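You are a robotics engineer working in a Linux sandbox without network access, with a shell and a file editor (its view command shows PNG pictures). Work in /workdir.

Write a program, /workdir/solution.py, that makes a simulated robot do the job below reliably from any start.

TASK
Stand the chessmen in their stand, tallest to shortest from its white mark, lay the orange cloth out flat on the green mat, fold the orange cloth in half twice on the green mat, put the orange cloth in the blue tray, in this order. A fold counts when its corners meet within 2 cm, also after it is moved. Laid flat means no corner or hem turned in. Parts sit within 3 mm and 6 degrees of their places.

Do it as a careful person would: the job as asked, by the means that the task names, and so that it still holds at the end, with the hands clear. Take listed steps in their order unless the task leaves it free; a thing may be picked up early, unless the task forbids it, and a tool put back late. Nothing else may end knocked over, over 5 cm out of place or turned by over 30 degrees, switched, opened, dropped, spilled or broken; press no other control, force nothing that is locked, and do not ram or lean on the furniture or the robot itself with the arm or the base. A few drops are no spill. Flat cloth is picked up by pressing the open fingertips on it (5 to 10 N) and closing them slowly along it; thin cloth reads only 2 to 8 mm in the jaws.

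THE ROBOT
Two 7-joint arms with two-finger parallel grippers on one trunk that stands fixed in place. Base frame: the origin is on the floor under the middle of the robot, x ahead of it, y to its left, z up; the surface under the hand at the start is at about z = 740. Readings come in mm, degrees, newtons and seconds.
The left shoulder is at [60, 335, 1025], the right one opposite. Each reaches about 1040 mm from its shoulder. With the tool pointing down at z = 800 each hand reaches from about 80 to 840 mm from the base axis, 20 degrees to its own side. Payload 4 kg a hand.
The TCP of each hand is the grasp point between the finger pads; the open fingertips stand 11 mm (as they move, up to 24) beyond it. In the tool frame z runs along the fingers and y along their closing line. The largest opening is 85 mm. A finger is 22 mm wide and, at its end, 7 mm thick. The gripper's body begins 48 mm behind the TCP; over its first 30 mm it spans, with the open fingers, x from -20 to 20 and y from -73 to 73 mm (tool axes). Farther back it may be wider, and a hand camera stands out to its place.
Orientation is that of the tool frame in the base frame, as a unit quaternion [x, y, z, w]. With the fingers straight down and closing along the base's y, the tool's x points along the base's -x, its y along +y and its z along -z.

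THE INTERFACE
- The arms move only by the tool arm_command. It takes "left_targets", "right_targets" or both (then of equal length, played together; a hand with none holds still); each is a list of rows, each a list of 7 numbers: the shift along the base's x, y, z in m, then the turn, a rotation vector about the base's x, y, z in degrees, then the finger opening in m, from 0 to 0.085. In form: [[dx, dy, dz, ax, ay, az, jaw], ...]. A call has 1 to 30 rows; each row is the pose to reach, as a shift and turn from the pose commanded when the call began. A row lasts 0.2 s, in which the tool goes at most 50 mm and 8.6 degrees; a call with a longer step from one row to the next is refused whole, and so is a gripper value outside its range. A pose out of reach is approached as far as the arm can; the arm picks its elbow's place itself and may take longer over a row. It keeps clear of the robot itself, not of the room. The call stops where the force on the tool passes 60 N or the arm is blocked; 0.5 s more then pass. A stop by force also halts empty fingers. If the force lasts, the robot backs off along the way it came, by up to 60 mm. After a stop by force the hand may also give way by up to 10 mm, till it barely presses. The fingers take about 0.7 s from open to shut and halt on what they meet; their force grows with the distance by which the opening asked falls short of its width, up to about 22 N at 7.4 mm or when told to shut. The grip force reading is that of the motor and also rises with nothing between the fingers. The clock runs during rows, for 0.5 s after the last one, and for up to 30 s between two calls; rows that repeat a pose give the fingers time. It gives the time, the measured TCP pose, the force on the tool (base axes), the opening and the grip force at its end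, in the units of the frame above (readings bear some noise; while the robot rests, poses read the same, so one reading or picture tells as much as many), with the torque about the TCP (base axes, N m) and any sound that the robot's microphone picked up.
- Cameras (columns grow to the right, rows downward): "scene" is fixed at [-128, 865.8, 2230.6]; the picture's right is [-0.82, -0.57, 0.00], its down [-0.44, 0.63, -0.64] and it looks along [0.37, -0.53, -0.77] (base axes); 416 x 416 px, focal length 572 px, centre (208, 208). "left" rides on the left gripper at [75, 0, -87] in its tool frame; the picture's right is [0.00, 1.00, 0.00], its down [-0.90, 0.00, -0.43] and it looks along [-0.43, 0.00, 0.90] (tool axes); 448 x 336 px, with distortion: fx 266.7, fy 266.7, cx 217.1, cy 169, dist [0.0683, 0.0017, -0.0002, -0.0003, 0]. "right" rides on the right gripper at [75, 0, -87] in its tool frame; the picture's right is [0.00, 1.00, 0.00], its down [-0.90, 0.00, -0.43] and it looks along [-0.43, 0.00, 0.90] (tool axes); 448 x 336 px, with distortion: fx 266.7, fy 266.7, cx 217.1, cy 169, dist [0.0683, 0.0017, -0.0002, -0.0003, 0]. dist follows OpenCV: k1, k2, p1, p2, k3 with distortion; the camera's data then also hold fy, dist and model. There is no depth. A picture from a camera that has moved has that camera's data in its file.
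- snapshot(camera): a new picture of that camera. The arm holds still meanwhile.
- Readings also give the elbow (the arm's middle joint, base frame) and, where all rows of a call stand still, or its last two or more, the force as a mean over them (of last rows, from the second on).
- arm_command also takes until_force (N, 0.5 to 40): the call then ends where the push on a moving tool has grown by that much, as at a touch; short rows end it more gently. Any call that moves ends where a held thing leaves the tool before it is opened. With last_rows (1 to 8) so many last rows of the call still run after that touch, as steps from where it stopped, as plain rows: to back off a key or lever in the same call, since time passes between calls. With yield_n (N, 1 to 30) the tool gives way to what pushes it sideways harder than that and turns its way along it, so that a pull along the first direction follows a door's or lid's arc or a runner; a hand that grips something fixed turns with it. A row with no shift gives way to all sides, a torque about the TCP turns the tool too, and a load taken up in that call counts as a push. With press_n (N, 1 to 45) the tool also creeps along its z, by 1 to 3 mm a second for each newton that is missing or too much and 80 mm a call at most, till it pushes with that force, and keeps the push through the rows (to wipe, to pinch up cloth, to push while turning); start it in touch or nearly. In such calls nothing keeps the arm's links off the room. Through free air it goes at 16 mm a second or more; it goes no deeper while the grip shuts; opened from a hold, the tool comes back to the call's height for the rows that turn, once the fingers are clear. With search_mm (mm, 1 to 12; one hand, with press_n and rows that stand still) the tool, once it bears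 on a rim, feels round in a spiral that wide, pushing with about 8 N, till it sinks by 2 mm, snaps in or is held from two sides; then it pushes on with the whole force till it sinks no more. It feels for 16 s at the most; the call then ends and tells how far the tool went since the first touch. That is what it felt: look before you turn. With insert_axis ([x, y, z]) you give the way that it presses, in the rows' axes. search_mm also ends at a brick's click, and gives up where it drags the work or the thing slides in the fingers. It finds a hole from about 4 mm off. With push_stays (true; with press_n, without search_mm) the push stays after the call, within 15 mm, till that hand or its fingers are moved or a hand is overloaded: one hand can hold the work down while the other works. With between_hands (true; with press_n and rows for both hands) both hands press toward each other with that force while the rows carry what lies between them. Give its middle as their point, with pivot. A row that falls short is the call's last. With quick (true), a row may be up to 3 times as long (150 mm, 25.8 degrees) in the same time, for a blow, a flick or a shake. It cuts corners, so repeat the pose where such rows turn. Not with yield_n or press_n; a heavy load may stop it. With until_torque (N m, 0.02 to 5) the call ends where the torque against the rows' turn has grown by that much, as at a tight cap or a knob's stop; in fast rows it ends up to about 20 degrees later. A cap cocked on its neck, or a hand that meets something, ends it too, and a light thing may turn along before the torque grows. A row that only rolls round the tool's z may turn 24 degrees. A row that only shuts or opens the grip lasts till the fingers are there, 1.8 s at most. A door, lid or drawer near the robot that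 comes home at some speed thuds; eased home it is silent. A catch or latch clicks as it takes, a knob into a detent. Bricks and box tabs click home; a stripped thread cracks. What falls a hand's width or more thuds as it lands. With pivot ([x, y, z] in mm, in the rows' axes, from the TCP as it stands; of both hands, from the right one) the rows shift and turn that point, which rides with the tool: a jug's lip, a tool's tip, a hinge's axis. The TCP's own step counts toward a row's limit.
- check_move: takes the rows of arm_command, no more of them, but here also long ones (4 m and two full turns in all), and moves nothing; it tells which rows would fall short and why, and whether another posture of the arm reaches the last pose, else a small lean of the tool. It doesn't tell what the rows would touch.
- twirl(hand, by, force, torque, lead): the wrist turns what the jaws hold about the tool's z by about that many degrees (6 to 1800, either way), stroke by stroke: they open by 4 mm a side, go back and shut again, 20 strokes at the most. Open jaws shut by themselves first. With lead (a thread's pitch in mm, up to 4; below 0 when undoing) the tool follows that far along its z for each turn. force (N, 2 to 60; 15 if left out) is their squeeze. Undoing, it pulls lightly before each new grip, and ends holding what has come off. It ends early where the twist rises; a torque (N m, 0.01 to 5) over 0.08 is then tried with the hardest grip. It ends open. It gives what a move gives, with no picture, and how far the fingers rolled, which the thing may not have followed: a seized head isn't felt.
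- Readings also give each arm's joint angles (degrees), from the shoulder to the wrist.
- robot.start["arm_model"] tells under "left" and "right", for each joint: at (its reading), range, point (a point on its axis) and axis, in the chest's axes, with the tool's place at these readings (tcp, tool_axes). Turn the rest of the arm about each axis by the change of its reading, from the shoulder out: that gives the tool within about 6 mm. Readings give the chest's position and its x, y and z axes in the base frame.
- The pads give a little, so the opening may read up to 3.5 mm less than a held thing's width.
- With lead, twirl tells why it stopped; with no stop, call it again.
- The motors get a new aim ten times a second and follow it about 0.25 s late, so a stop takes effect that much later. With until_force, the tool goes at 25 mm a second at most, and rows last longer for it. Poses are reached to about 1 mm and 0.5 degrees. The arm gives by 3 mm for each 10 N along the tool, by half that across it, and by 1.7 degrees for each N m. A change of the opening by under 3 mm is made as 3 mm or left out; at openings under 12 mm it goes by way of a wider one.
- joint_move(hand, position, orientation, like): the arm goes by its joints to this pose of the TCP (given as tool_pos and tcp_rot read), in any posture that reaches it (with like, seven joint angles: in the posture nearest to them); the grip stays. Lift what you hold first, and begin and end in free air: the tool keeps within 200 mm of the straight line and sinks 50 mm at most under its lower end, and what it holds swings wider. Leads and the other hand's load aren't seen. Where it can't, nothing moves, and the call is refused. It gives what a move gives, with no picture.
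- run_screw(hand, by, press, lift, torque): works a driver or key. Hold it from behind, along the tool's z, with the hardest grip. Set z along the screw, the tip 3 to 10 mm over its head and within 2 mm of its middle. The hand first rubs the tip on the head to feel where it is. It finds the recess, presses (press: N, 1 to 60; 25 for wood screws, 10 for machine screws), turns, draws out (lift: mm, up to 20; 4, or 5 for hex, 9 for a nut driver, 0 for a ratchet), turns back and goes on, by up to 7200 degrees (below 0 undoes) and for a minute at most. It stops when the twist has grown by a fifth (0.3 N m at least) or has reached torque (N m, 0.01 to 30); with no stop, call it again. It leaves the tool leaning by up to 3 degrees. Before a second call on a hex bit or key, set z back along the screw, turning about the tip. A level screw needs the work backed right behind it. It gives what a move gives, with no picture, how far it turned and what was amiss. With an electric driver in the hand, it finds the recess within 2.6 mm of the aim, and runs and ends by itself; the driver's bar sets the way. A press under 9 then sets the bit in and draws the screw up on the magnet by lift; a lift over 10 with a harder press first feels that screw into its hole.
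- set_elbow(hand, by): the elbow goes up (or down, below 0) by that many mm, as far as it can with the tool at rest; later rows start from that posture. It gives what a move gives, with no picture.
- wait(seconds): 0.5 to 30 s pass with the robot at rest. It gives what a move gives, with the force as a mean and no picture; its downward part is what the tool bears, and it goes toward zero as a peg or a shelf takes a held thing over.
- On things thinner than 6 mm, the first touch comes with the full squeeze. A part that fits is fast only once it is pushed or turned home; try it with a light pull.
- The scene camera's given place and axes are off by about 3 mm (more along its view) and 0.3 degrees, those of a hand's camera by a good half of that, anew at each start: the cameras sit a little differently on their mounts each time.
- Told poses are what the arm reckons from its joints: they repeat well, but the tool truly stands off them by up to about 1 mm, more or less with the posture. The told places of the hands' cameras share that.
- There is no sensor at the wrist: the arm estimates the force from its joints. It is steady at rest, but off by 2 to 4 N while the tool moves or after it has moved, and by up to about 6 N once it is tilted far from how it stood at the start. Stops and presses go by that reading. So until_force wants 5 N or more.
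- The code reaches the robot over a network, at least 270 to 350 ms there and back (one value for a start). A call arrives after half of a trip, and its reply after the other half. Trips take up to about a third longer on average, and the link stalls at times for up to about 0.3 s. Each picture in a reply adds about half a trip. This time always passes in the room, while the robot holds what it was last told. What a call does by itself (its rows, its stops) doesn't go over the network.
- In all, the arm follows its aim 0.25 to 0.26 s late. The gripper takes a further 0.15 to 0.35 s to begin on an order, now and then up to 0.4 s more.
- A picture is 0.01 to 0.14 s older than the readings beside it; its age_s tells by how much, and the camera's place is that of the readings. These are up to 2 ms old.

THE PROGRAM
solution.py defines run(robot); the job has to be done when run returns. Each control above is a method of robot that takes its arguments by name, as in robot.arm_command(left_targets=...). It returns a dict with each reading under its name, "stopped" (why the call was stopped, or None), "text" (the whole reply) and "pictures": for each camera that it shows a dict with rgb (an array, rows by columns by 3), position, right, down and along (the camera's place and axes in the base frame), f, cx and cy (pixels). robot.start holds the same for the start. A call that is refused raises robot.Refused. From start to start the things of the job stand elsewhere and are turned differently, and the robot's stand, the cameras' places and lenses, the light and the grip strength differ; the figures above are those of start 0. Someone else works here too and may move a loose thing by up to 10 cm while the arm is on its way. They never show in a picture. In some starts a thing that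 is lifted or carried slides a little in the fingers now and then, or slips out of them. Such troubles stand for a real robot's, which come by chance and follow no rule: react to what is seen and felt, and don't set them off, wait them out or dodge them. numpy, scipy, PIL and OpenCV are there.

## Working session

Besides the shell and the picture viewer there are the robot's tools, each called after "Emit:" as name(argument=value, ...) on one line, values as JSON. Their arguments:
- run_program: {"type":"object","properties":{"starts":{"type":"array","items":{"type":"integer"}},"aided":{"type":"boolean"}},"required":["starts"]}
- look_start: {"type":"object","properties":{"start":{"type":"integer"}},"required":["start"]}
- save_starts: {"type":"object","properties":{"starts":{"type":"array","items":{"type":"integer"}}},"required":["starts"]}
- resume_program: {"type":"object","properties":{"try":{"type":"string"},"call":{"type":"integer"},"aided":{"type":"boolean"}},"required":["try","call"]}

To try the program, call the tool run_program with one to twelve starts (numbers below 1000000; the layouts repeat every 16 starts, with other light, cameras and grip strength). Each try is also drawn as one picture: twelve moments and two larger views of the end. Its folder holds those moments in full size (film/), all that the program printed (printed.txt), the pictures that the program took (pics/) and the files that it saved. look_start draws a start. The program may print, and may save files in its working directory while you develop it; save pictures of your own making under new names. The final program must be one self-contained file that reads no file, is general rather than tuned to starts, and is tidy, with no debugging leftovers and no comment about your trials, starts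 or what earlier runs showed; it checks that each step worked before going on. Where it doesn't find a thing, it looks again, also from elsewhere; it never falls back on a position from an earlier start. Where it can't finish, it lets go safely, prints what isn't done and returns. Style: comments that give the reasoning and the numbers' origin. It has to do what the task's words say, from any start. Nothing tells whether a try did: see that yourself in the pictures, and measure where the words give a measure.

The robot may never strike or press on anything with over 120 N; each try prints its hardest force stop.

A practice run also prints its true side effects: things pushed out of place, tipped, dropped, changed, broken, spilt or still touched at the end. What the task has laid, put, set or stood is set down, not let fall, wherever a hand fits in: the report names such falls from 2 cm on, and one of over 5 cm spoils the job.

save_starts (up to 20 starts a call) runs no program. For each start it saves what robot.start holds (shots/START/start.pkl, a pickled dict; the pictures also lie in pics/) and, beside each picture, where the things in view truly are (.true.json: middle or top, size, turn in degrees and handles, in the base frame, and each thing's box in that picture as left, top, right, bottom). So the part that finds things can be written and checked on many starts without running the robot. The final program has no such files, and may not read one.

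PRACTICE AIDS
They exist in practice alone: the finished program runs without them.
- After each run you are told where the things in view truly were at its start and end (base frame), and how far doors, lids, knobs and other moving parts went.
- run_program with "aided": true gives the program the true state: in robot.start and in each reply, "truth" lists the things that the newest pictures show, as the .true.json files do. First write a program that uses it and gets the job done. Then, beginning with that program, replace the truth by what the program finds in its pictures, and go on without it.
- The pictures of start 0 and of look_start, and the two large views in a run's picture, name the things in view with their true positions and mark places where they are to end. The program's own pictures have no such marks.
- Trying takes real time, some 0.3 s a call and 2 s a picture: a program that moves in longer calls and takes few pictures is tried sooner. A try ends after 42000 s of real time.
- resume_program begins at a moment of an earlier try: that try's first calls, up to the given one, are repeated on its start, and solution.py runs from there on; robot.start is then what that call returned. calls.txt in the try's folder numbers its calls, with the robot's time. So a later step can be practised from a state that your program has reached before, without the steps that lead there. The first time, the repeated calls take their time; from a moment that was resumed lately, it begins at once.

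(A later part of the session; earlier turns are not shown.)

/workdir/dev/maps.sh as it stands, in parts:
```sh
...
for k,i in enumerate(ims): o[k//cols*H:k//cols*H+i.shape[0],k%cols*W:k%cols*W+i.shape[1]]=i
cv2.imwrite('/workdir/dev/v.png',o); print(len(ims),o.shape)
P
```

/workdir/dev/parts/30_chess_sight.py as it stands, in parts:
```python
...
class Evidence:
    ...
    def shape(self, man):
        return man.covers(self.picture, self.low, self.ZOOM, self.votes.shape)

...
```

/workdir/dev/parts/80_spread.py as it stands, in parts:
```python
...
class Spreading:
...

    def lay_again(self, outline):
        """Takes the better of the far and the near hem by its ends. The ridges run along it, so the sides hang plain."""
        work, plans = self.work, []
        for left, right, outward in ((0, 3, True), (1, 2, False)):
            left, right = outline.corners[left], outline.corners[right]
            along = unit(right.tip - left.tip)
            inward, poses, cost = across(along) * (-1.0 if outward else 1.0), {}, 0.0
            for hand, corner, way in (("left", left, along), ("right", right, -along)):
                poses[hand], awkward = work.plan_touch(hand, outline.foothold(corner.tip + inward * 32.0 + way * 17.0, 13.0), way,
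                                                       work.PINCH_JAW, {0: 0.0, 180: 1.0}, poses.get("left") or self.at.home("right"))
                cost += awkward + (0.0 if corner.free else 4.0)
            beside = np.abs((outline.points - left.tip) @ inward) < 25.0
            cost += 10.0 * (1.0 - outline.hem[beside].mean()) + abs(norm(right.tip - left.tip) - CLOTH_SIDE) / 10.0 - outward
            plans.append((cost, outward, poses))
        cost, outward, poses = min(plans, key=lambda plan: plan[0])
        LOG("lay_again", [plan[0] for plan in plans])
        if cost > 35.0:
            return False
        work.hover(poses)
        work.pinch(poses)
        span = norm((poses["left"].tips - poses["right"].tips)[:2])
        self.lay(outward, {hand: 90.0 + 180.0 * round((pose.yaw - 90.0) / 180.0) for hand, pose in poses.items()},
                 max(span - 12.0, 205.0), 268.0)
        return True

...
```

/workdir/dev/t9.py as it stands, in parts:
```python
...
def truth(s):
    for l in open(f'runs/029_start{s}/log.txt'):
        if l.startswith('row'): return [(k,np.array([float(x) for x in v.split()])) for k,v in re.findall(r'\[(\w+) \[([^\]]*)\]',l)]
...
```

Emit:
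run_program(starts=[0,2,3,4,13,1,6,10,11,14], aided=true)

```text
start 0: the program ran to its end; ended at 510 s after 221 calls; force stops 0; side effects: none; picture: runs/035_start0/film.png
truly, at the start (base frame, mm): walnut display stand middle [554.0, 265.0, 750.0], turned -87.0 degrees; brass king middle [433.0, 175.0, 780.0], turned -81.0 degrees; brass queen middle [381.0, 147.0, 775.0], turned 129.0 degrees; brass bishop middle [622.0, 198.0, 770.0], turned -60.0 degrees; brass rook middle [492.0, 254.0, 765.0], turned 3.0 degrees; brass pawn middle [489.0, 160.0, 761.0], turned -56.0 degrees; brass pawn middle [449.0, 334.0, 761.0], turned 17.0 degrees; orange cloth middle [748.0, -397.0, 759.0], its own corners [[668.0, -360.0, 741.0], [669.0, -449.0, 754.0], [839.0, -386.0, 751.0], [753.0, -307.0, 746.0]], 31% lying open; green mat top [512.0, -80.0, 744.0], turned 90.0 degrees; blue tray top [482.0, -406.0, 744.0], turned 93.0 degrees; blue tray middle [482.0, -406.0, 752.0], turned -87.0 degrees; chessmen leaflet middle [786.0, 220.0, 873.0], turned -90.0 degrees
truly, at the end (base frame, mm): walnut display stand middle [554.0, 265.0, 750.0], turned -87.0 degrees; brass king middle [433.0, 175.0, 780.0], turned -81.0 degrees; brass queen middle [381.0, 147.0, 775.0], turned 129.0 degrees; brass bishop middle [622.0, 198.0, 770.0], turned -60.0 degrees; brass rook middle [492.0, 254.0, 765.0], turned 3.0 degrees; brass pawn middle [489.0, 160.0, 761.0], turned -56.0 degrees; brass pawn middle [449.0, 334.0, 761.0], turned 17.0 degrees; orange cloth middle [490.0, -83.0, 754.0], its own corners [[372.0, 61.0, 746.0], [407.0, -210.0, 760.0], [559.0, -135.0, 777.0], [658.0, 0.0, 753.0]], 62% lying open; green mat top [512.0, -80.0, 744.0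], turned 90.0 degrees; blue tray top [482.0, -406.0, 744.0], turned 93.0 degrees; blue tray middle [482.0, -406.0, 752.0], turned -87.0 degrees; chessmen leaflet middle [786.0, 220.0, 873.0], turned -90.0 degrees
time

start 2: the program ran to its end; ended at 259 s after 126 calls; force stops 0; side effects: none; picture: runs/035_start2/film.png
truly, at the start (base frame, mm): walnut display stand middle [564.0, 392.0, 750.0], turned -107.0 degrees; brass king middle [429.0, 331.0, 780.0], turned -112.0 degrees; brass queen middle [379.0, 227.0, 775.0], turned -27.0 degrees; brass bishop middle [470.0, 264.0, 770.0], turned 26.0 degrees; brass rook middle [381.0, 334.0, 765.0], turned -32.0 degrees; brass pawn middle [333.0, 231.0, 761.0], turned 56.0 degrees; brass pawn middle [425.0, 479.0, 761.0], turned -101.0 degrees; orange cloth middle [726.0, -320.0, 758.0], its own corners [[649.0, -272.0, 743.0], [640.0, -360.0, 753.0], [825.0, -323.0, 743.0], [736.0, -219.0, 743.0]], 32% lying open; green mat top [512.0, 20.0, 744.0], turned 90.0 degrees; blue tray top [431.0, -339.0, 744.0], turned 94.0 degrees; blue tray middle [431.0, -339.0, 752.0], turned -86.0 degrees; chessmen leaflet middle [786.0, 320.0, 873.0], turned -90.0 degrees
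truly, at the end (base frame, mm): walnut display stand middle [564.0, 392.0, 750.0], turned -107.0 degrees; brass king middle [429.0, 331.0, 780.0], turned -112.0 degrees; brass queen middle [379.0, 227.0, 775.0], turned -27.0 degrees; brass bishop middle [470.0, 264.0, 770.0], turned 26.0 degrees; brass rook middle [381.0, 334.0, 765.0], turned -32.0 degrees; brass pawn middle [333.0, 231.0, 761.0], turned 56.0 degrees; brass pawn middle [425.0, 479.0, 761.0], turned -101.0 degrees; orange cloth middle [508.0, 16.0, 745.0], its own corners [[656.0, 160.0, 749.0], [362.0, 165.0, 745.0], [362.0, -128.0, 745.0], [656.0, -133.0, 746.0]], 99% lying open; green mat top [512.0, 20.0, 744.0], turned 90.0 degrees; blue tray top [431.0, -339.0, 744.0], turned 94.0 degrees; blue tray middle [431.0, -339.0, 752.0], turned -86.0 degrees; chessmen leaflet middle [786.0, 320.0, 873.0], turned -90.0 degrees
flat 258.1

start 3: the program ran to its end; ended at 483 s after 213 calls; force stops 0; side effects: none; picture: runs/035_start3/film.png
truly, at the start (base frame, mm): walnut display stand middle [556.0, 436.0, 750.0], turned 88.0 degrees; brass king middle [423.0, 389.0, 780.0], turned -68.0 degrees; brass queen middle [491.0, 298.0, 775.0], turned -144.0 degrees; brass bishop middle [433.0, 323.0, 770.0], turned 145.0 degrees; brass rook middle [494.0, 459.0, 765.0], turned 119.0 degrees; brass pawn middle [385.0, 316.0, 761.0], turned -42.0 degrees; brass pawn middle [375.0, 395.0, 761.0], turned 166.0 degrees; orange cloth middle [663.0, -273.0, 756.0], its own corners [[614.0, -178.0, 756.0], [564.0, -277.0, 741.0], [772.0, -310.0, 741.0], [747.0, -177.0, 741.0]], 38% lying open; green mat top [462.0, 70.0, 744.0], turned 90.0 degrees; blue tray top [413.0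, -266.0, 744.0], turned 76.0 degrees; chessmen leaflet middle [736.0, 370.0, 873.0], turned -90.0 degrees; blue tray middle [413.0, -266.0, 752.0], turned -104.0 degrees
truly, at the end (base frame, mm): walnut display stand middle [556.0, 436.0, 750.0], turned 88.0 degrees; brass king middle [423.0, 389.0, 780.0], turned -68.0 degrees; brass queen middle [491.0, 298.0, 775.0], turned -144.0 degrees; brass bishop middle [433.0, 323.0, 770.0], turned 145.0 degrees; brass rook middle [494.0, 459.0, 765.0], turned 119.0 degrees; brass pawn middle [385.0, 316.0, 761.0], turned -42.0 degrees; brass pawn middle [375.0, 395.0, 761.0], turned 166.0 degrees; orange cloth middle [469.0, 79.0, 747.0], its own corners [[544.0, 217.0, 745.0], [378.0, 213.0, 745.0], [319.0, -59.0, 745.0], [566.0, -73.0, 745.0]], 84% lying open; green mat top [462.0, 70.0, 744.0], turned 90.0 degrees; blue tray top [413.0, -266.0, 744.0], turned 76.0 degrees; blue tray middle [413.0, -266.0, 752.0], turned -104.0 degrees
time

start 4: the program ran to its end; ended at 480 s after 224 calls; force stops 0; side effects: polishing cloth is still touched; picture: runs/035_start4/film.png
truly, at the start (base frame, mm): walnut display stand middle [528.0, 311.0, 750.0], turned -90.0 degrees; brass king middle [463.0, 319.0, 780.0], turned -123.0 degrees; brass queen middle [442.0, 188.0, 775.0], turned 179.0 degrees; brass bishop middle [415.0, 465.0, 770.0], turned 173.0 degrees; brass rook middle [634.0, 236.0, 765.0], turned 156.0 degrees; brass pawn middle [340.0, 376.0, 761.0], turned -86.0 degrees; brass pawn middle [399.0, 210.0, 761.0], turned 177.0 degrees; orange cloth middle [715.0, -356.0, 758.0], its own corners [[630.0, -298.0, 755.0], [624.0, -395.0, 753.0], [807.0, -354.0, 741.0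], [764.0, -252.0, 741.0]], 32% lying open; green mat top [512.0, -30.0, 744.0], turned 90.0 degrees; blue tray top [466.0, -359.0, 744.0], turned 103.0 degrees; blue tray middle [466.0, -359.0, 752.0], turned -77.0 degrees; chessmen leaflet middle [786.0, 270.0, 873.0], turned -90.0 degrees
truly, at the end (base frame, mm): walnut display stand middle [528.0, 311.0, 750.0], turned -90.0 degrees; brass king middle [463.0, 319.0, 780.0], turned -123.0 degrees; brass queen middle [442.0, 188.0, 775.0], turned 179.0 degrees; brass bishop middle [415.0, 465.0, 770.0], turned 173.0 degrees; brass rook middle [634.0, 236.0, 765.0], turned 156.0 degrees; brass pawn middle [340.0, 376.0, 761.0], turned -86.0 degrees; brass pawn middle [399.0, 210.0, 761.0], turned 177.0 degrees; orange cloth middle [656.0, -160.0, 762.0], its own corners [[649.0, -51.0, 753.0], [663.0, -200.0, 767.0], [611.0, -49.0, 761.0], [659.0, -176.0, 779.0]], 19% lying open; green mat top [512.0, -30.0, 744.0], turned 90.0 degrees; blue tray top [466.0, -359.0, 744.0], turned 103.0 degrees; blue tray middle [466.0, -359.0, 752.0], turned -77.0 degrees; chessmen leaflet middle [786.0, 270.0, 873.0], turned -90.0 degrees
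time

start 13: the program ran to its end; ended at 495 s after 225 calls; force stops 0; side effects: none; picture: runs/035_start13/film.png
truly, at the start (base frame, mm): walnut display stand middle [526.0, 282.0, 750.0], turned -90.0 degrees; brass king middle [452.0, 253.0, 780.0], turned -95.0 degrees; brass queen middle [369.0, 173.0, 775.0], turned -166.0 degrees; brass bishop middle [319.0, 184.0, 770.0], turned 99.0 degrees; brass rook middle [377.0, 296.0, 765.0], turned 82.0 degrees; brass pawn middle [384.0, 125.0, 761.0], turned -10.0 degrees; brass pawn middle [346.0, 224.0, 761.0], turned -69.0 degrees; orange cloth middle [657.0, -364.0, 759.0], its own corners [[540.0, -345.0, 741.0], [588.0, -419.0, 755.0], [703.0, -331.0, 770.0], [669.0, -264.0, 748.0]], 26% lying open; green mat top [462.0, -80.0, 744.0], turned 90.0 degrees; blue tray top [425.0, -435.0, 744.0], turned 82.0 degrees; blue tray middle [425.0, -435.0, 752.0], turned -98.0 degrees; chessmen leaflet middle [736.0, 220.0, 873.0], turned -90.0 degrees
truly, at the end (base frame, mm): walnut display stand middle [526.0, 282.0, 750.0], turned -90.0 degrees; brass king middle [452.0, 253.0, 780.0], turned -95.0 degrees; brass queen middle [369.0, 173.0, 775.0], turned -166.0 degrees; brass bishop middle [319.0, 184.0, 770.0], turned 99.0 degrees; brass rook middle [377.0, 296.0, 765.0], turned 82.0 degrees; brass pawn middle [384.0, 125.0, 761.0], turned -10.0 degrees; brass pawn middle [346.0, 224.0, 761.0], turned -69.0 degrees; orange cloth middle [478.0, -79.0, 747.0], its own corners [[374.0, 63.0, 745.0], [392.0, -227.0, 745.0], [505.0, -218.0, 746.0], [543.0, 73.0, 748.0]], 72% lying open; green mat top [462.0, -80.0, 744.0], turned 90.0 degrees; blue tray top [425.0, -435.0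, 744.0], turned 82.0 degrees; blue tray middle [425.0, -435.0, 752.0], turned -98.0 degrees
time

start 1: the program ran to its end; ended at 503 s after 230 calls; force stops 0; side effects: none; picture: runs/035_start1/film.png
truly, at the start (base frame, mm): walnut display stand middle [588.0, 250.0, 750.0], turned -93.0 degrees; brass king middle [432.0, 146.0, 780.0], turned -103.0 degrees; brass queen middle [446.0, 99.0, 775.0], turned 20.0 degrees; brass bishop middle [511.0, 252.0, 770.0], turned 147.0 degrees; brass rook middle [691.0, 120.0, 765.0], turned 0.0 degrees; brass pawn middle [395.0, 243.0, 761.0], turned -156.0 degrees; brass pawn middle [639.0, 93.0, 761.0], turned 7.0 degrees; orange cloth middle [746.0, -413.0, 760.0], its own corners [[632.0, -375.0, 763.0], [663.0, -449.0, 753.0], [861.0, -411.0, 741.0], [727.0, -330.0, 754.0]], 29% lying open; green mat top [562.0, -130.0, 744.0], turned 90.0 degrees; blue tray top [492.0, -479.0, 744.0], turned 97.0 degrees; blue tray middle [492.0, -479.0, 752.0], turned -83.0 degrees; chessmen leaflet middle [836.0, 170.0, 873.0], turned -90.0 degrees
truly, at the end (base frame, mm): walnut display stand middle [588.0, 250.0, 750.0], turned -93.0 degrees; brass bishop middle [511.0, 252.0, 770.0], turned 147.0 degrees; brass rook middle [691.0, 120.0, 765.0], turned 0.0 degrees; brass pawn middle [639.0, 93.0, 761.0], turned 7.0 degrees; orange cloth middle [529.0, -130.0, 752.0], its own corners [[613.0, -222.0, 745.0], [632.0, -1.0, 760.0], [393.0, -25.0, 745.0], [406.0, -237.0, 745.0]], 71% lying open; green mat top [562.0, -130.0, 744.0], turned 90.0 degrees; blue tray top [492.0, -479.0, 744.0], turned 97.0 degrees; blue tray middle [492.0, -479.0, 752.0], turned -83.0 degrees; chessmen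 leaflet middle [836.0, 170.0, 873.0], turned -90.0 degrees
time

start 6: the program ran to its end; ended at 485 s after 235 calls; force stops 0; side effects: none; picture: runs/035_start6/film.png
truly, at the start (base frame, mm): walnut display stand middle [638.0, 326.0, 750.0], turned -91.0 degrees; brass king middle [523.0, 222.0, 780.0], turned -88.0 degrees; brass queen middle [444.0, 397.0, 775.0], turned 146.0 degrees; brass bishop middle [724.0, 190.0, 770.0], turned -25.0 degrees; brass rook middle [546.0, 325.0, 765.0], turned 95.0 degrees; brass pawn middle [461.0, 261.0, 761.0], turned 45.0 degrees; brass pawn middle [699.0, 392.0, 761.0], turned -19.0 degrees; orange cloth middle [808.0, -363.0, 758.0], its own corners [[738.0, -312.0, 744.0], [715.0, -395.0, 756.0], [905.0, -367.0, 742.0], [885.0, -251.0, 741.0]], 34% lying open; green mat top [612.0, -30.0, 744.0], turned 90.0 degrees; blue tray top [559.0, -392.0, 744.0], turned 71.0 degrees; blue tray middle [559.0, -392.0, 752.0], turned -109.0 degrees; chessmen leaflet middle [886.0, 270.0, 873.0], turned -90.0 degrees
truly, at the end (base frame, mm): walnut display stand middle [638.0, 326.0, 750.0], turned -91.0 degrees; brass king middle [523.0, 222.0, 780.0], turned -88.0 degrees; brass bishop middle [724.0, 190.0, 770.0], turned -25.0 degrees; brass rook middle [546.0, 325.0, 765.0], turned 95.0 degrees; brass pawn middle [461.0, 261.0, 761.0], turned 45.0 degrees; orange cloth middle [601.0, -30.0, 746.0], its own corners [[460.0, -175.0, 745.0], [753.0, -172.0, 745.0], [734.0, 120.0, 748.0], [492.0, 69.0, 745.0]], 90% lying open; green mat top [612.0, -30.0, 744.0], turned 90.0 degrees; blue tray top [559.0, -392.0, 744.0], turned 71.0 degrees; blue tray middle [559.0, -392.0, 752.0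], turned -109.0 degrees; chessmen leaflet middle [886.0, 270.0, 873.0], turned -90.0 degrees
time

start 10: the program ran to its end; ended at 501 s after 236 calls; force stops 0; side effects: polishing cloth is still touched; picture: runs/035_start10/film.png
truly, at the start (base frame, mm): walnut display stand middle [637.0, 288.0, 750.0], turned -81.0 degrees; brass king middle [475.0, 138.0, 780.0], turned -68.0 degrees; brass queen middle [476.0, 380.0, 775.0], turned 122.0 degrees; brass bishop middle [550.0, 230.0, 770.0], turned -24.0 degrees; brass rook middle [550.0, 143.0, 765.0], turned 138.0 degrees; brass pawn middle [481.0, 196.0, 761.0], turned 138.0 degrees; brass pawn middle [460.0, 331.0, 761.0], turned -11.0 degrees; orange cloth middle [835.0, -335.0, 758.0], its own corners [[755.0, -290.0, 749.0], [752.0, -386.0, 751.0], [936.0, -330.0, 741.0], [875.0, -206.0, 741.0]], 35% lying open; green mat top [612.0, -80.0, 744.0], turned 90.0 degrees; blue tray top [556.0, -390.0, 744.0], turned 85.0 degrees; blue tray middle [556.0, -390.0, 752.0], turned -95.0 degrees
truly, at the end (base frame, mm): walnut display stand middle [637.0, 288.0, 750.0], turned -81.0 degrees; brass king middle [475.0, 138.0, 780.0], turned -68.0 degrees; brass queen middle [476.0, 380.0, 775.0], turned 122.0 degrees; brass bishop middle [550.0, 230.0, 770.0], turned -24.0 degrees; brass rook middle [550.0, 143.0, 765.0], turned 138.0 degrees; brass pawn middle [481.0, 196.0, 761.0], turned 138.0 degrees; brass pawn middle [460.0, 331.0, 761.0], turned -11.0 degrees; orange cloth middle [666.0, -148.0, 754.0], its own corners [[626.0, -101.0, 751.0], [757.0, -234.0, 809.0], [606.0, -87.0, 747.0], [550.0, -34.0, 745.0]], 49% lying open; green mat top [612.0, -80.0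, 744.0], turned 90.0 degrees; blue tray top [556.0, -390.0, 744.0], turned 85.0 degrees; blue tray middle [556.0, -390.0, 752.0], turned -95.0 degrees; chessmen leaflet middle [886.0, 220.0, 873.0], turned -90.0 degrees
time

start 11: the program ran to its end; ended at 473 s after 217 calls; force stops 0; side effects: none; picture: runs/035_start11/film.png
truly, at the start (base frame, mm): walnut display stand middle [603.0, 321.0, 750.0], turned -92.0 degrees; brass king middle [528.0, 257.0, 780.0], turned -113.0 degrees; brass queen middle [675.0, 309.0, 775.0], turned 61.0 degrees; brass bishop middle [497.0, 357.0, 770.0], turned 107.0 degrees; brass rook middle [509.0, 404.0, 765.0], turned -150.0 degrees; brass pawn middle [488.0, 209.0, 761.0], turned 68.0 degrees; brass pawn middle [432.0, 379.0, 761.0], turned 122.0 degrees; orange cloth middle [775.0, -300.0, 757.0], its own corners [[711.0, -237.0, 744.0], [679.0, -324.0, 754.0], [867.0, -311.0, 741.0], [822.0, -199.0, 742.0]], 32% lying open; green mat top [562.0, -30.0, 744.0], turned 90.0 degrees; blue tray top [511.0, -360.0, 744.0], turned 94.0 degrees; blue tray middle [511.0, -360.0, 752.0], turned -86.0 degrees
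truly, at the end (base frame, mm): walnut display stand middle [603.0, 321.0, 750.0], turned -92.0 degrees; brass king middle [528.0, 257.0, 780.0], turned -113.0 degrees; brass queen middle [675.0, 309.0, 775.0], turned 61.0 degrees; brass bishop middle [497.0, 357.0, 770.0], turned 107.0 degrees; brass pawn middle [488.0, 209.0, 761.0], turned 68.0 degrees; brass pawn middle [432.0, 379.0, 761.0], turned 122.0 degrees; orange cloth middle [667.0, -162.0, 751.0], its own corners [[593.0, -160.0, 750.0], [721.0, -191.0, 767.0], [583.0, -122.0, 746.0], [547.0, -35.0, 752.0]], 45% lying open; green mat top [562.0, -30.0, 744.0], turned 90.0 degrees; blue tray top [511.0, -360.0, 744.0], turned 94.0 degrees; blue tray middle [511.0, -360.0, 752.0], turned -86.0 degrees; red tape gun middle [459.0, 747.0, 769.0], turned 5.0 degrees; chessmen leaflet middle [836.0, 270.0, 873.0], turned -90.0 degrees
time

start 14: the program ran to its end; ended at 522 s after 226 calls; force stops 0; side effects: none; picture: runs/035_start14/film.png
truly, at the start (base frame, mm): walnut display stand middle [583.0, 457.0, 750.0], turned 78.0 degrees; brass king middle [429.0, 284.0, 780.0], turned -89.0 degrees; brass queen middle [639.0, 286.0, 775.0], turned 62.0 degrees; brass bishop middle [485.0, 311.0, 770.0], turned -155.0 degrees; brass rook middle [464.0, 428.0, 765.0], turned -13.0 degrees; brass pawn middle [605.0, 216.0, 761.0], turned -40.0 degrees; brass pawn middle [437.0, 513.0, 761.0], turned 89.0 degrees; orange cloth middle [818.0, -307.0, 757.0], its own corners [[725.0, -247.0, 741.0], [720.0, -333.0, 758.0], [920.0, -340.0, 741.0], [826.0, -214.0, 744.0]], 32% lying open; green mat top [562.0, 20.0, 744.0], turned 90.0 degrees; blue tray top [508.0, -329.0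, 744.0], turned 73.0 degrees; blue tray middle [508.0, -329.0, 752.0], turned -107.0 degrees
truly, at the end (base frame, mm): walnut display stand middle [583.0, 457.0, 750.0], turned 78.0 degrees; brass king middle [429.0, 284.0, 780.0], turned -89.0 degrees; brass queen middle [639.0, 286.0, 775.0], turned 62.0 degrees; brass bishop middle [485.0, 311.0, 770.0], turned -155.0 degrees; brass rook middle [464.0, 428.0, 765.0], turned -13.0 degrees; brass pawn middle [605.0, 216.0, 761.0], turned -40.0 degrees; brass pawn middle [437.0, 513.0, 761.0], turned 89.0 degrees; orange cloth middle [575.0, 15.0, 751.0], its own corners [[678.0, 170.0, 747.0], [496.0, 141.0, 751.0], [418.0, -110.0, 746.0], [662.0, -117.0, 745.0]], 69% lying open; green mat top [562.0, 20.0, 744.0], turned 90.0 degrees; blue tray top [508.0, -329.0, 744.0], turned 73.0 degrees; blue tray middle [508.0, -329.0, 752.0], turned -107.0 degrees
time
```

```bash
cd /workdir; cat > dev/seq.py <<'E'
# seq.py run scale starts... : one row of scans per start, labelled with the action that led to each
import sys,glob,cv2,numpy as np,re,os
run,sc=sys.argv[1],float(sys.argv[2]); rows=[]; cols=int(os.environ.get('C',9)); t0=float(os.environ.get('T',0))
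for s in sys.argv[3:]:
    d=glob.glob(f'/workdir/runs/{run}_start{s}')[0]; act=[]; ims=[]
    for l in open(d+'/log.txt'):
        w=l.split()
        if not w: continue
        if w[0]=='lay': act.append('out' if w[1]=='True' else 'in')
        elif w[0] in('lay_again','unroll','slide','fold','carry','tidy'): act.append({'lay_again':'re'}.get(w[0],w[0]))
        elif w[0]=='LOOK': act.append('!'+''.join(x[:4] for x in w[-2:]))
        elif w[0]=='MAP' and w[2]=='scan':
            if float(w[3][1:])>=t0:
                im=cv2.imread(d+'/map_%03d_scan.jpg'%int(w[1])); o=np.zeros((470,470,3),np.uint8); im=im[:470,:470]; o[:im.shape[0],:im.shape[1]]=im
                o=cv2.resize(cv2.convertScaleAbs(o[20:-20,20:-20],alpha=1.2),None,fx=sc,fy=sc,interpolation=cv2.INTER_AREA)
                cv2.putText(o,f'{s}:{w[1]} {w[3]} {w[5]}',(2,12),0,0.42,(255,255,255),1); cv2.putText(o,' '.join(act),(2,o.shape[0]-4),0,0.42,(0,255,255),1); ims.append(o)
            act=[]
    ims+=[ims[0]*0]*(-len(ims)%cols)
    rows+=[np.hstack(ims[i:i+cols]) for i in range(0,len(ims),cols)]
cv2.imwrite('/workdir/dev/v.png',np.vstack(rows)); print(np.vstack(rows).shape)
E
C=10 python3 dev/seq.py 035 0.45 0 2 3 4 13; grep -c "LOOK AGAIN" runs/035*/log.txt | tr '\n' ' '; grep -h "LOOK AGAIN" runs/035*/log.txt | sort | uniq -c
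```

```text
(1552, 1940, 3)
runs/035_start0/log.txt:0 runs/035_start1/log.txt:2 runs/035_start10/log.txt:1 runs/035_start11/log.txt:1 runs/035_start13/log.txt:0 runs/035_start14/log.txt:2 runs/035_start2/log.txt:1 runs/035_start3/log.txt:1 runs/035_start4/log.txt:2 runs/035_start6/log.txt:1       1 LOOK AGAIN the cloth isn't in the fingers
     10 LOOK AGAIN the fingers took no cloth
```

View /workdir/dev/v.png

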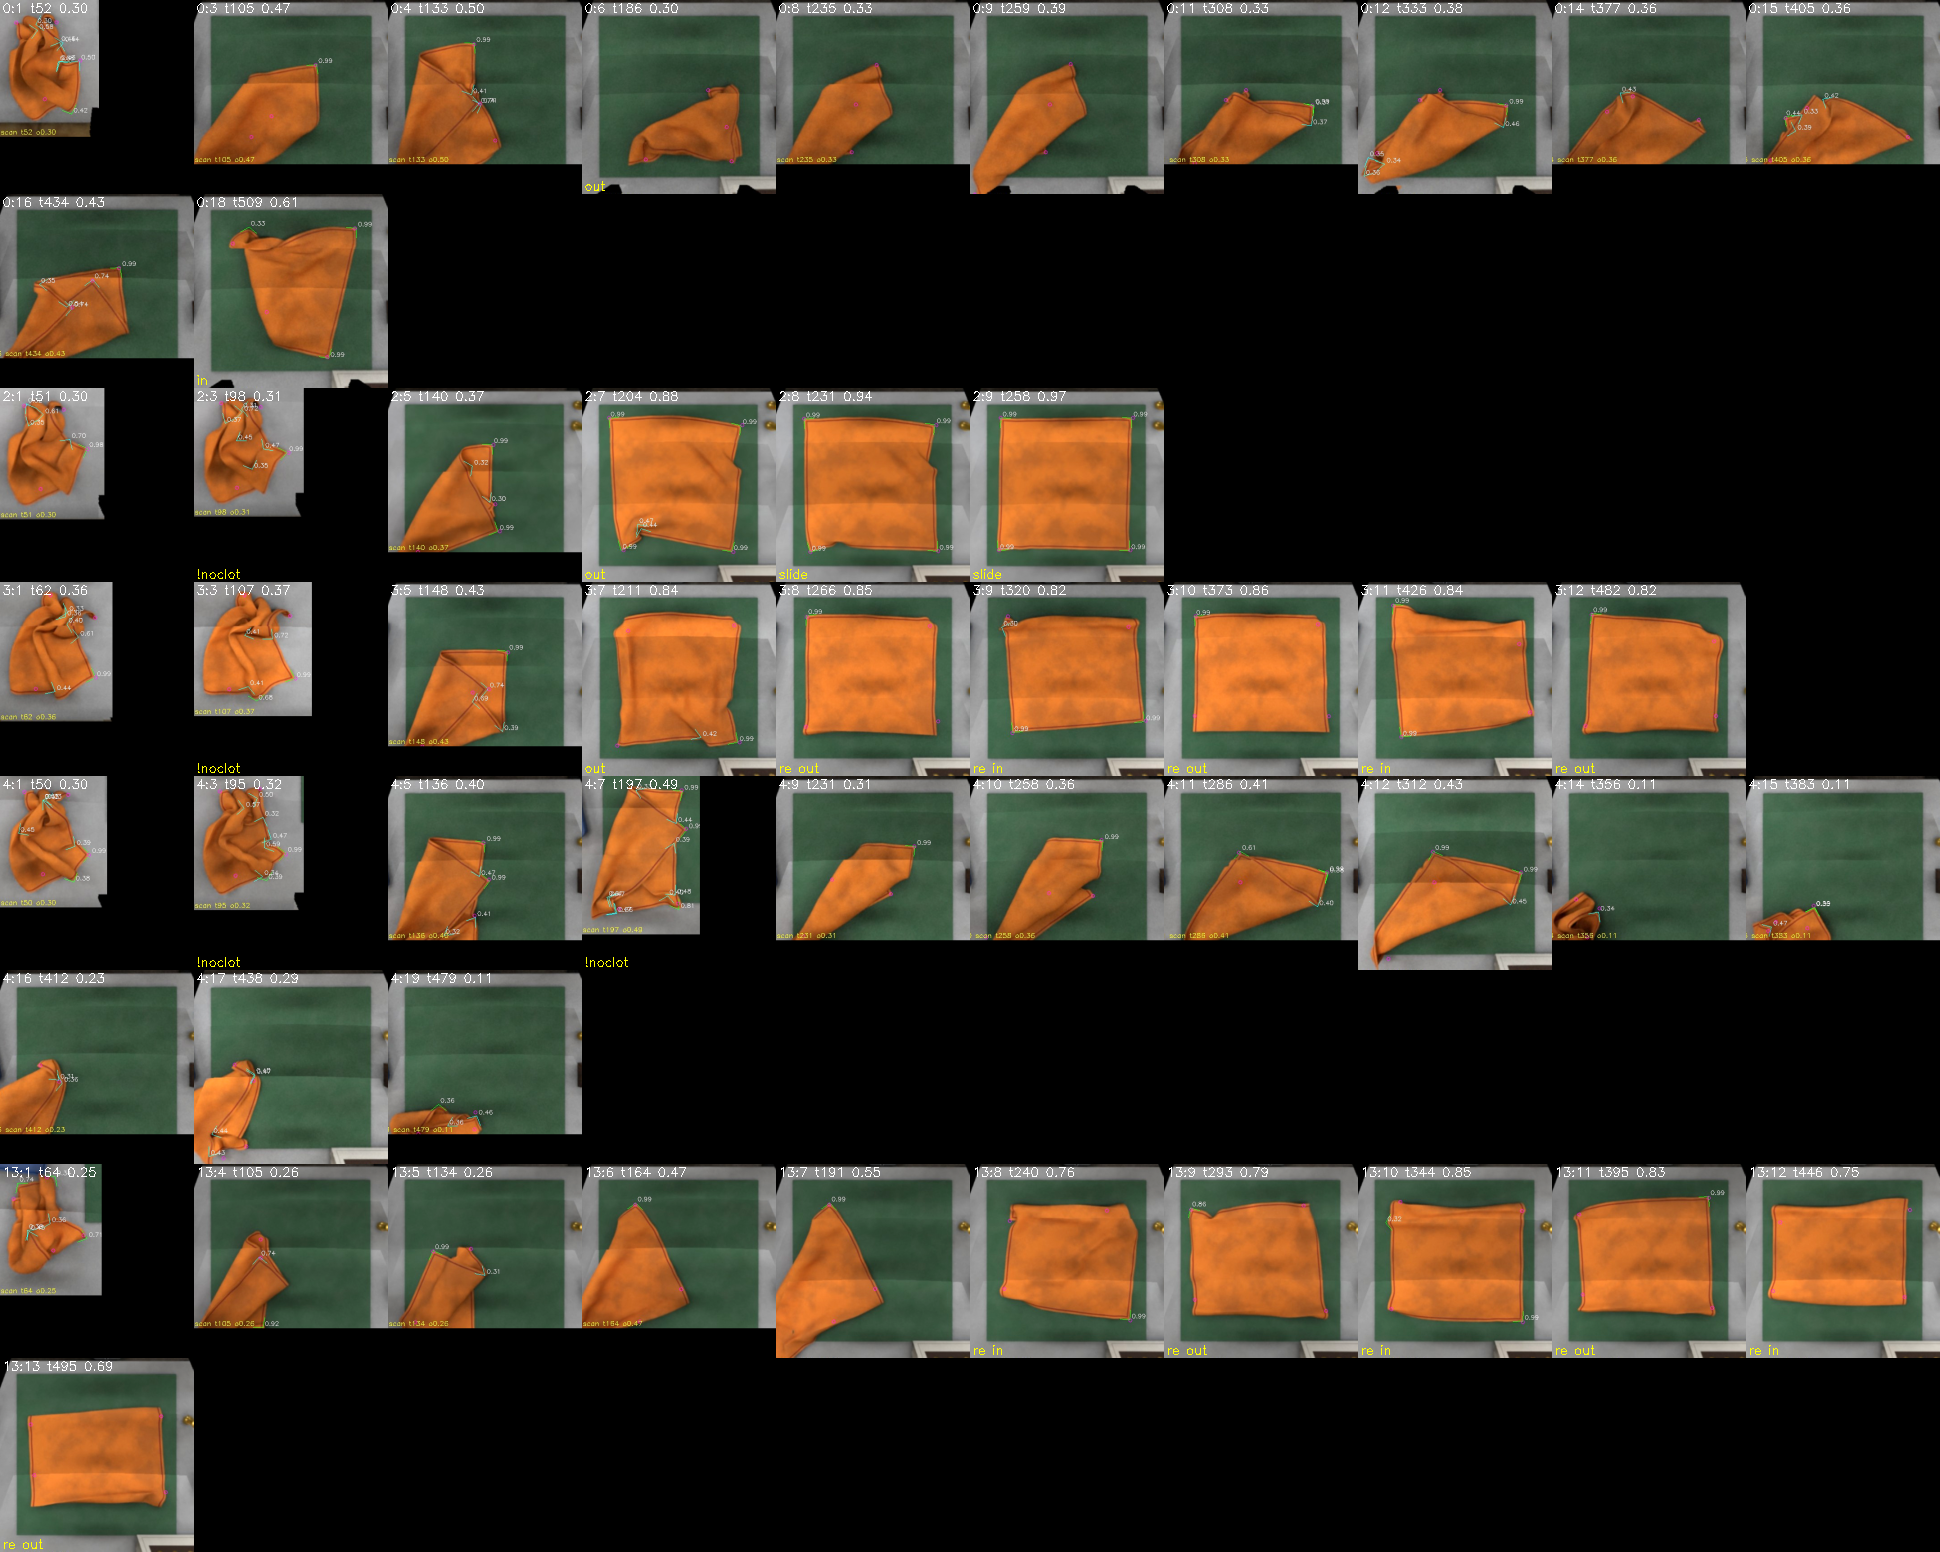

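```bash
cd /workdir; C=10 python3 dev/seq.py 035 0.45 1 6 10 11 14; grep -h -B3 "took no cloth" runs/035*/log.txt | grep -v "^--" | grep -v LOOK | cut -c1-170
```

```text
(1552, 1940, 3)
  pinch t112 l [491 -179 770] y137 l0 F [-1.7 2.4 6.8] w0.0
  lifted t114 l [489 -178 792] y137 l0 F [-0.5 1.5 -2.2] w0.0
 > stopped in row 6 (left hand): the held thing left the tool; the commanded pose is now the measured one
  pinch t311 l [449 2 770] y90 l0 F [-1.2 -0.8 6.3] w5.7 r [449 -253 771] y-90 l0 F [1.1 -0.5 7. ] w0.0
  lifted t313 l [447 4 785] y90 l0 F [-1.5 0.7 -2. ] w2.3 r [446 -253 788] y-90 l0 F [-0.8 0.6 -0.3] w0.0
 > stopped in row 6 (right hand): the held thing left the tool; the commanded pose is now the measured one
  pinch t102 l [616 -27 770] y141 l0 F [0.4 0. 7.1] w0.0
  lifted t104 l [614 -27 792] y141 l0 F [-0.5 0.5 -0.9] w0.0
 > stopped in row 6 (left hand): the held thing left the tool; the commanded pose is now the measured one
  pinch t444 r [574 -62 769] y-48 l0 F [0. 1.2 6.5] w0.0
  lifted t446 r [573 -63 789] y-48 l0 F [0.1 -0.5 -3. ] w0.0
 > stopped in row 6 (right hand): the held thing left the tool; the commanded pose is now the measured one
  press t71 r [838 -231 765] y-51 l26 F [-3. 2.8 3.1] w50.4
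  pinch t74 r [839 -233 768] y-51 l26 F [-2.9 0. 5.9] w0.8
  lifted t76 r [838 -232 790] y-51 l26 F [-2.2 1.8 -0.3] w0.8
  pinch t67 r [747 -246 767] y-66 l0 F [0.5 0.7 6.8] w0.9
  lifted t69 r [746 -246 791] y-66 l0 F [1.7 0.5 2.7] w0.0
 > stopped in row 6 (right hand): the held thing left the tool; the commanded pose is now the measured one
  press t73 r [737 -205 763] y-110 l0 F [-3. 2.2 7.8] w50.7
  pinch t77 r [737 -204 766] y-110 l0 F [-0.9 1.6 7.4] w0.0
  lifted t79 r [735 -205 788] y-110 l0 F [-0.1 -0.1 -1.6] w0.0
  press t61 r [768 -280 764] y-89 l0 F [-0.4 0.9 5.5] w50.5
  pinch t66 r [769 -280 767] y-89 l1 F [1.6 0.4 6.8] w0.8
  lifted t68 r [767 -280 788] y-89 l0 F [0.4 -1.6 -0.4] w0.8
  pinch t155 l [459 -54 770] y128 l1 F [-0.3 2.9 6.7] w0.8
  lifted t156 l [458 -54 791] y128 l0 F [-2.4 0.9 -1. ] w0.3
 > stopped in row 6 (left hand): the held thing left the tool; the commanded pose is now the measured one
  pinch t196 r [576 34 769] y-57 l0 F [-0.3 -1.6 6.4] w0.0
  lifted t198 r [573 33 791] y-57 l0 F [0.5 -1. -2.5] w0.0
 > stopped in row 6 (right hand): the held thing left the tool; the commanded pose is now the measured one
```

View /workdir/dev/v.png

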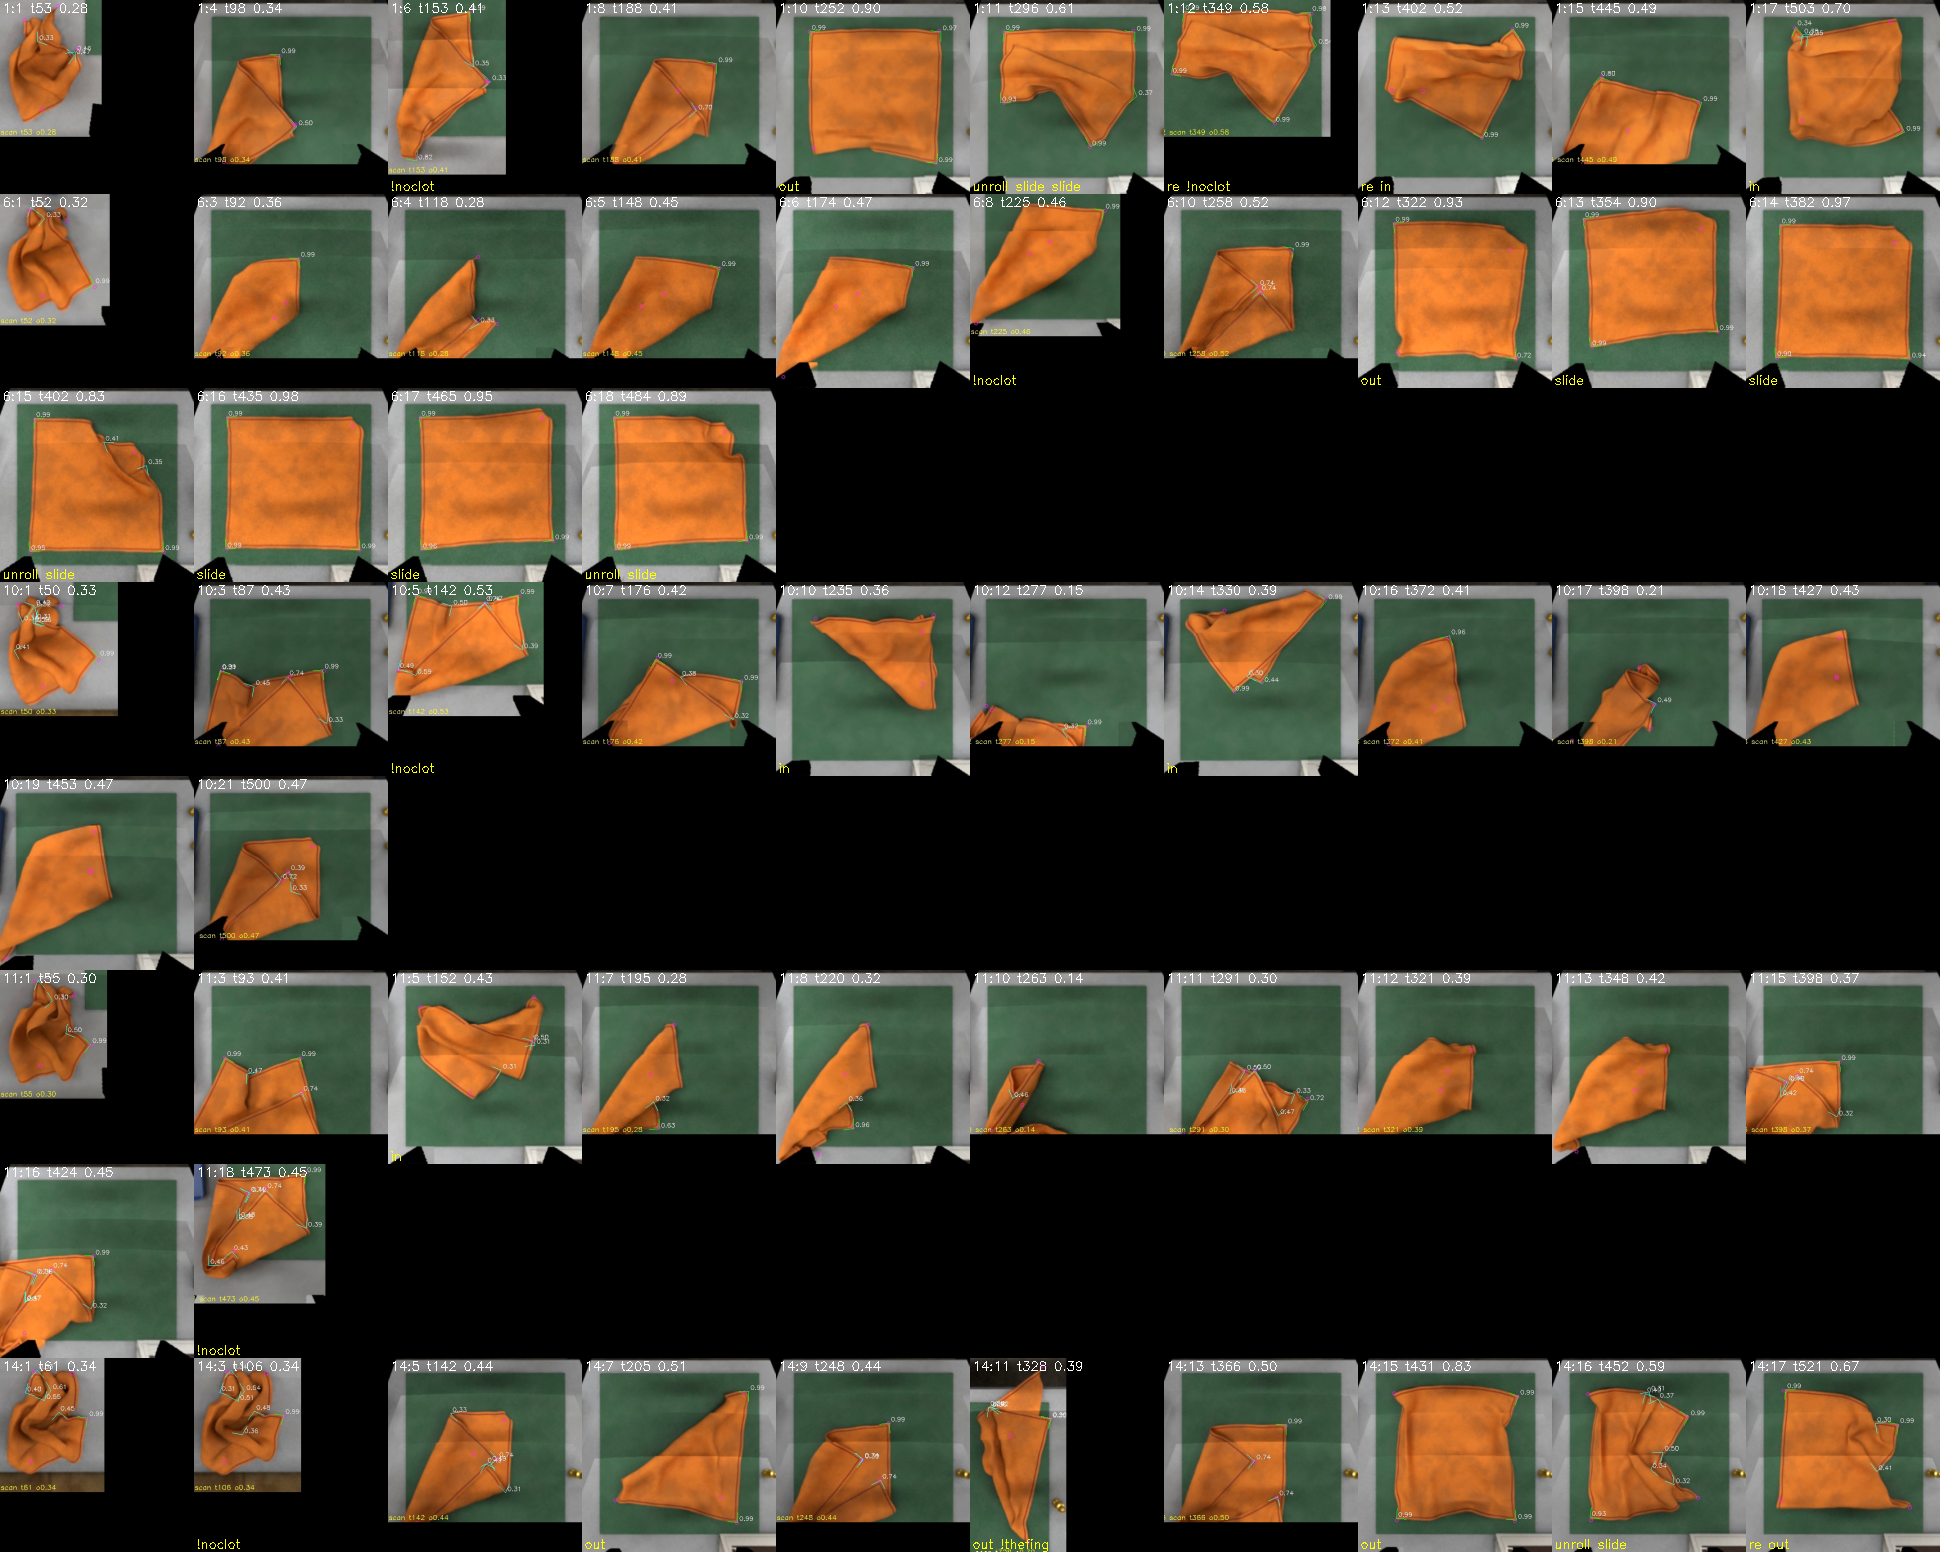

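```bash
cd /workdir; ls runs/035_start3/pics | grep scene | tr '\n' ' '; python3 - <<'E'
import cv2,glob,numpy as np,json
ims=[]
for s in (3,13,14,1):
  for f in sorted(glob.glob(f'/workdir/runs/035_start{s}/pics/*scene.png'))[1:7]:
    im=cv2.imread(f); b,g,r=[im[...,i].astype(float) for i in range(3)]
    m=((r-g)/(r+12)>0.3)&((r-b)/(r+12)>0.55)&(r>90); ys,xs=np.nonzero(m); cy,cx=int(np.median(ys)),int(np.median(xs))
    p=cv2.copyMakeBorder(im,100,100,100,100,0)[cy+20:cy+180,cx+20:cx+180]
    p=cv2.resize(p,None,fx=2,fy=2,interpolation=cv2.INTER_CUBIC); cv2.putText(p,f'{s} '+f[-13:-10],(3,14),0,0.5,(255,255,255),1); ims.append(p)
ims+=[ims[0]*0]*(-len(ims)%6)
cv2.imwrite('/workdir/dev/v.png',np.vstack([np.hstack(ims[i:i+6]) for i in range(0,len(ims),6)]))
E
python3 - <<'E'
import re,glob,numpy as np
for d in sorted(glob.glob('/workdir/runs/035_*')):
    last=None
    for l in open(d+'/log.txt'):
        if l.startswith('   taut'):
            w=l; P=[np.array(list(map(float,x.split()))) for x in re.findall(r'[lr] \[([-\d ]+)\]',l)]
            print(d[-7:],l.strip()[:150])
E
```

```text
000_scene.json 000_scene.png 107_scene.json 107_scene.png 134_scene.json 134_scene.png 160_scene.json 160_scene.png 185_scene.json 185_scene.png 210_scene.json 210_scene.png 235_scene.json 235_scene.png 
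```

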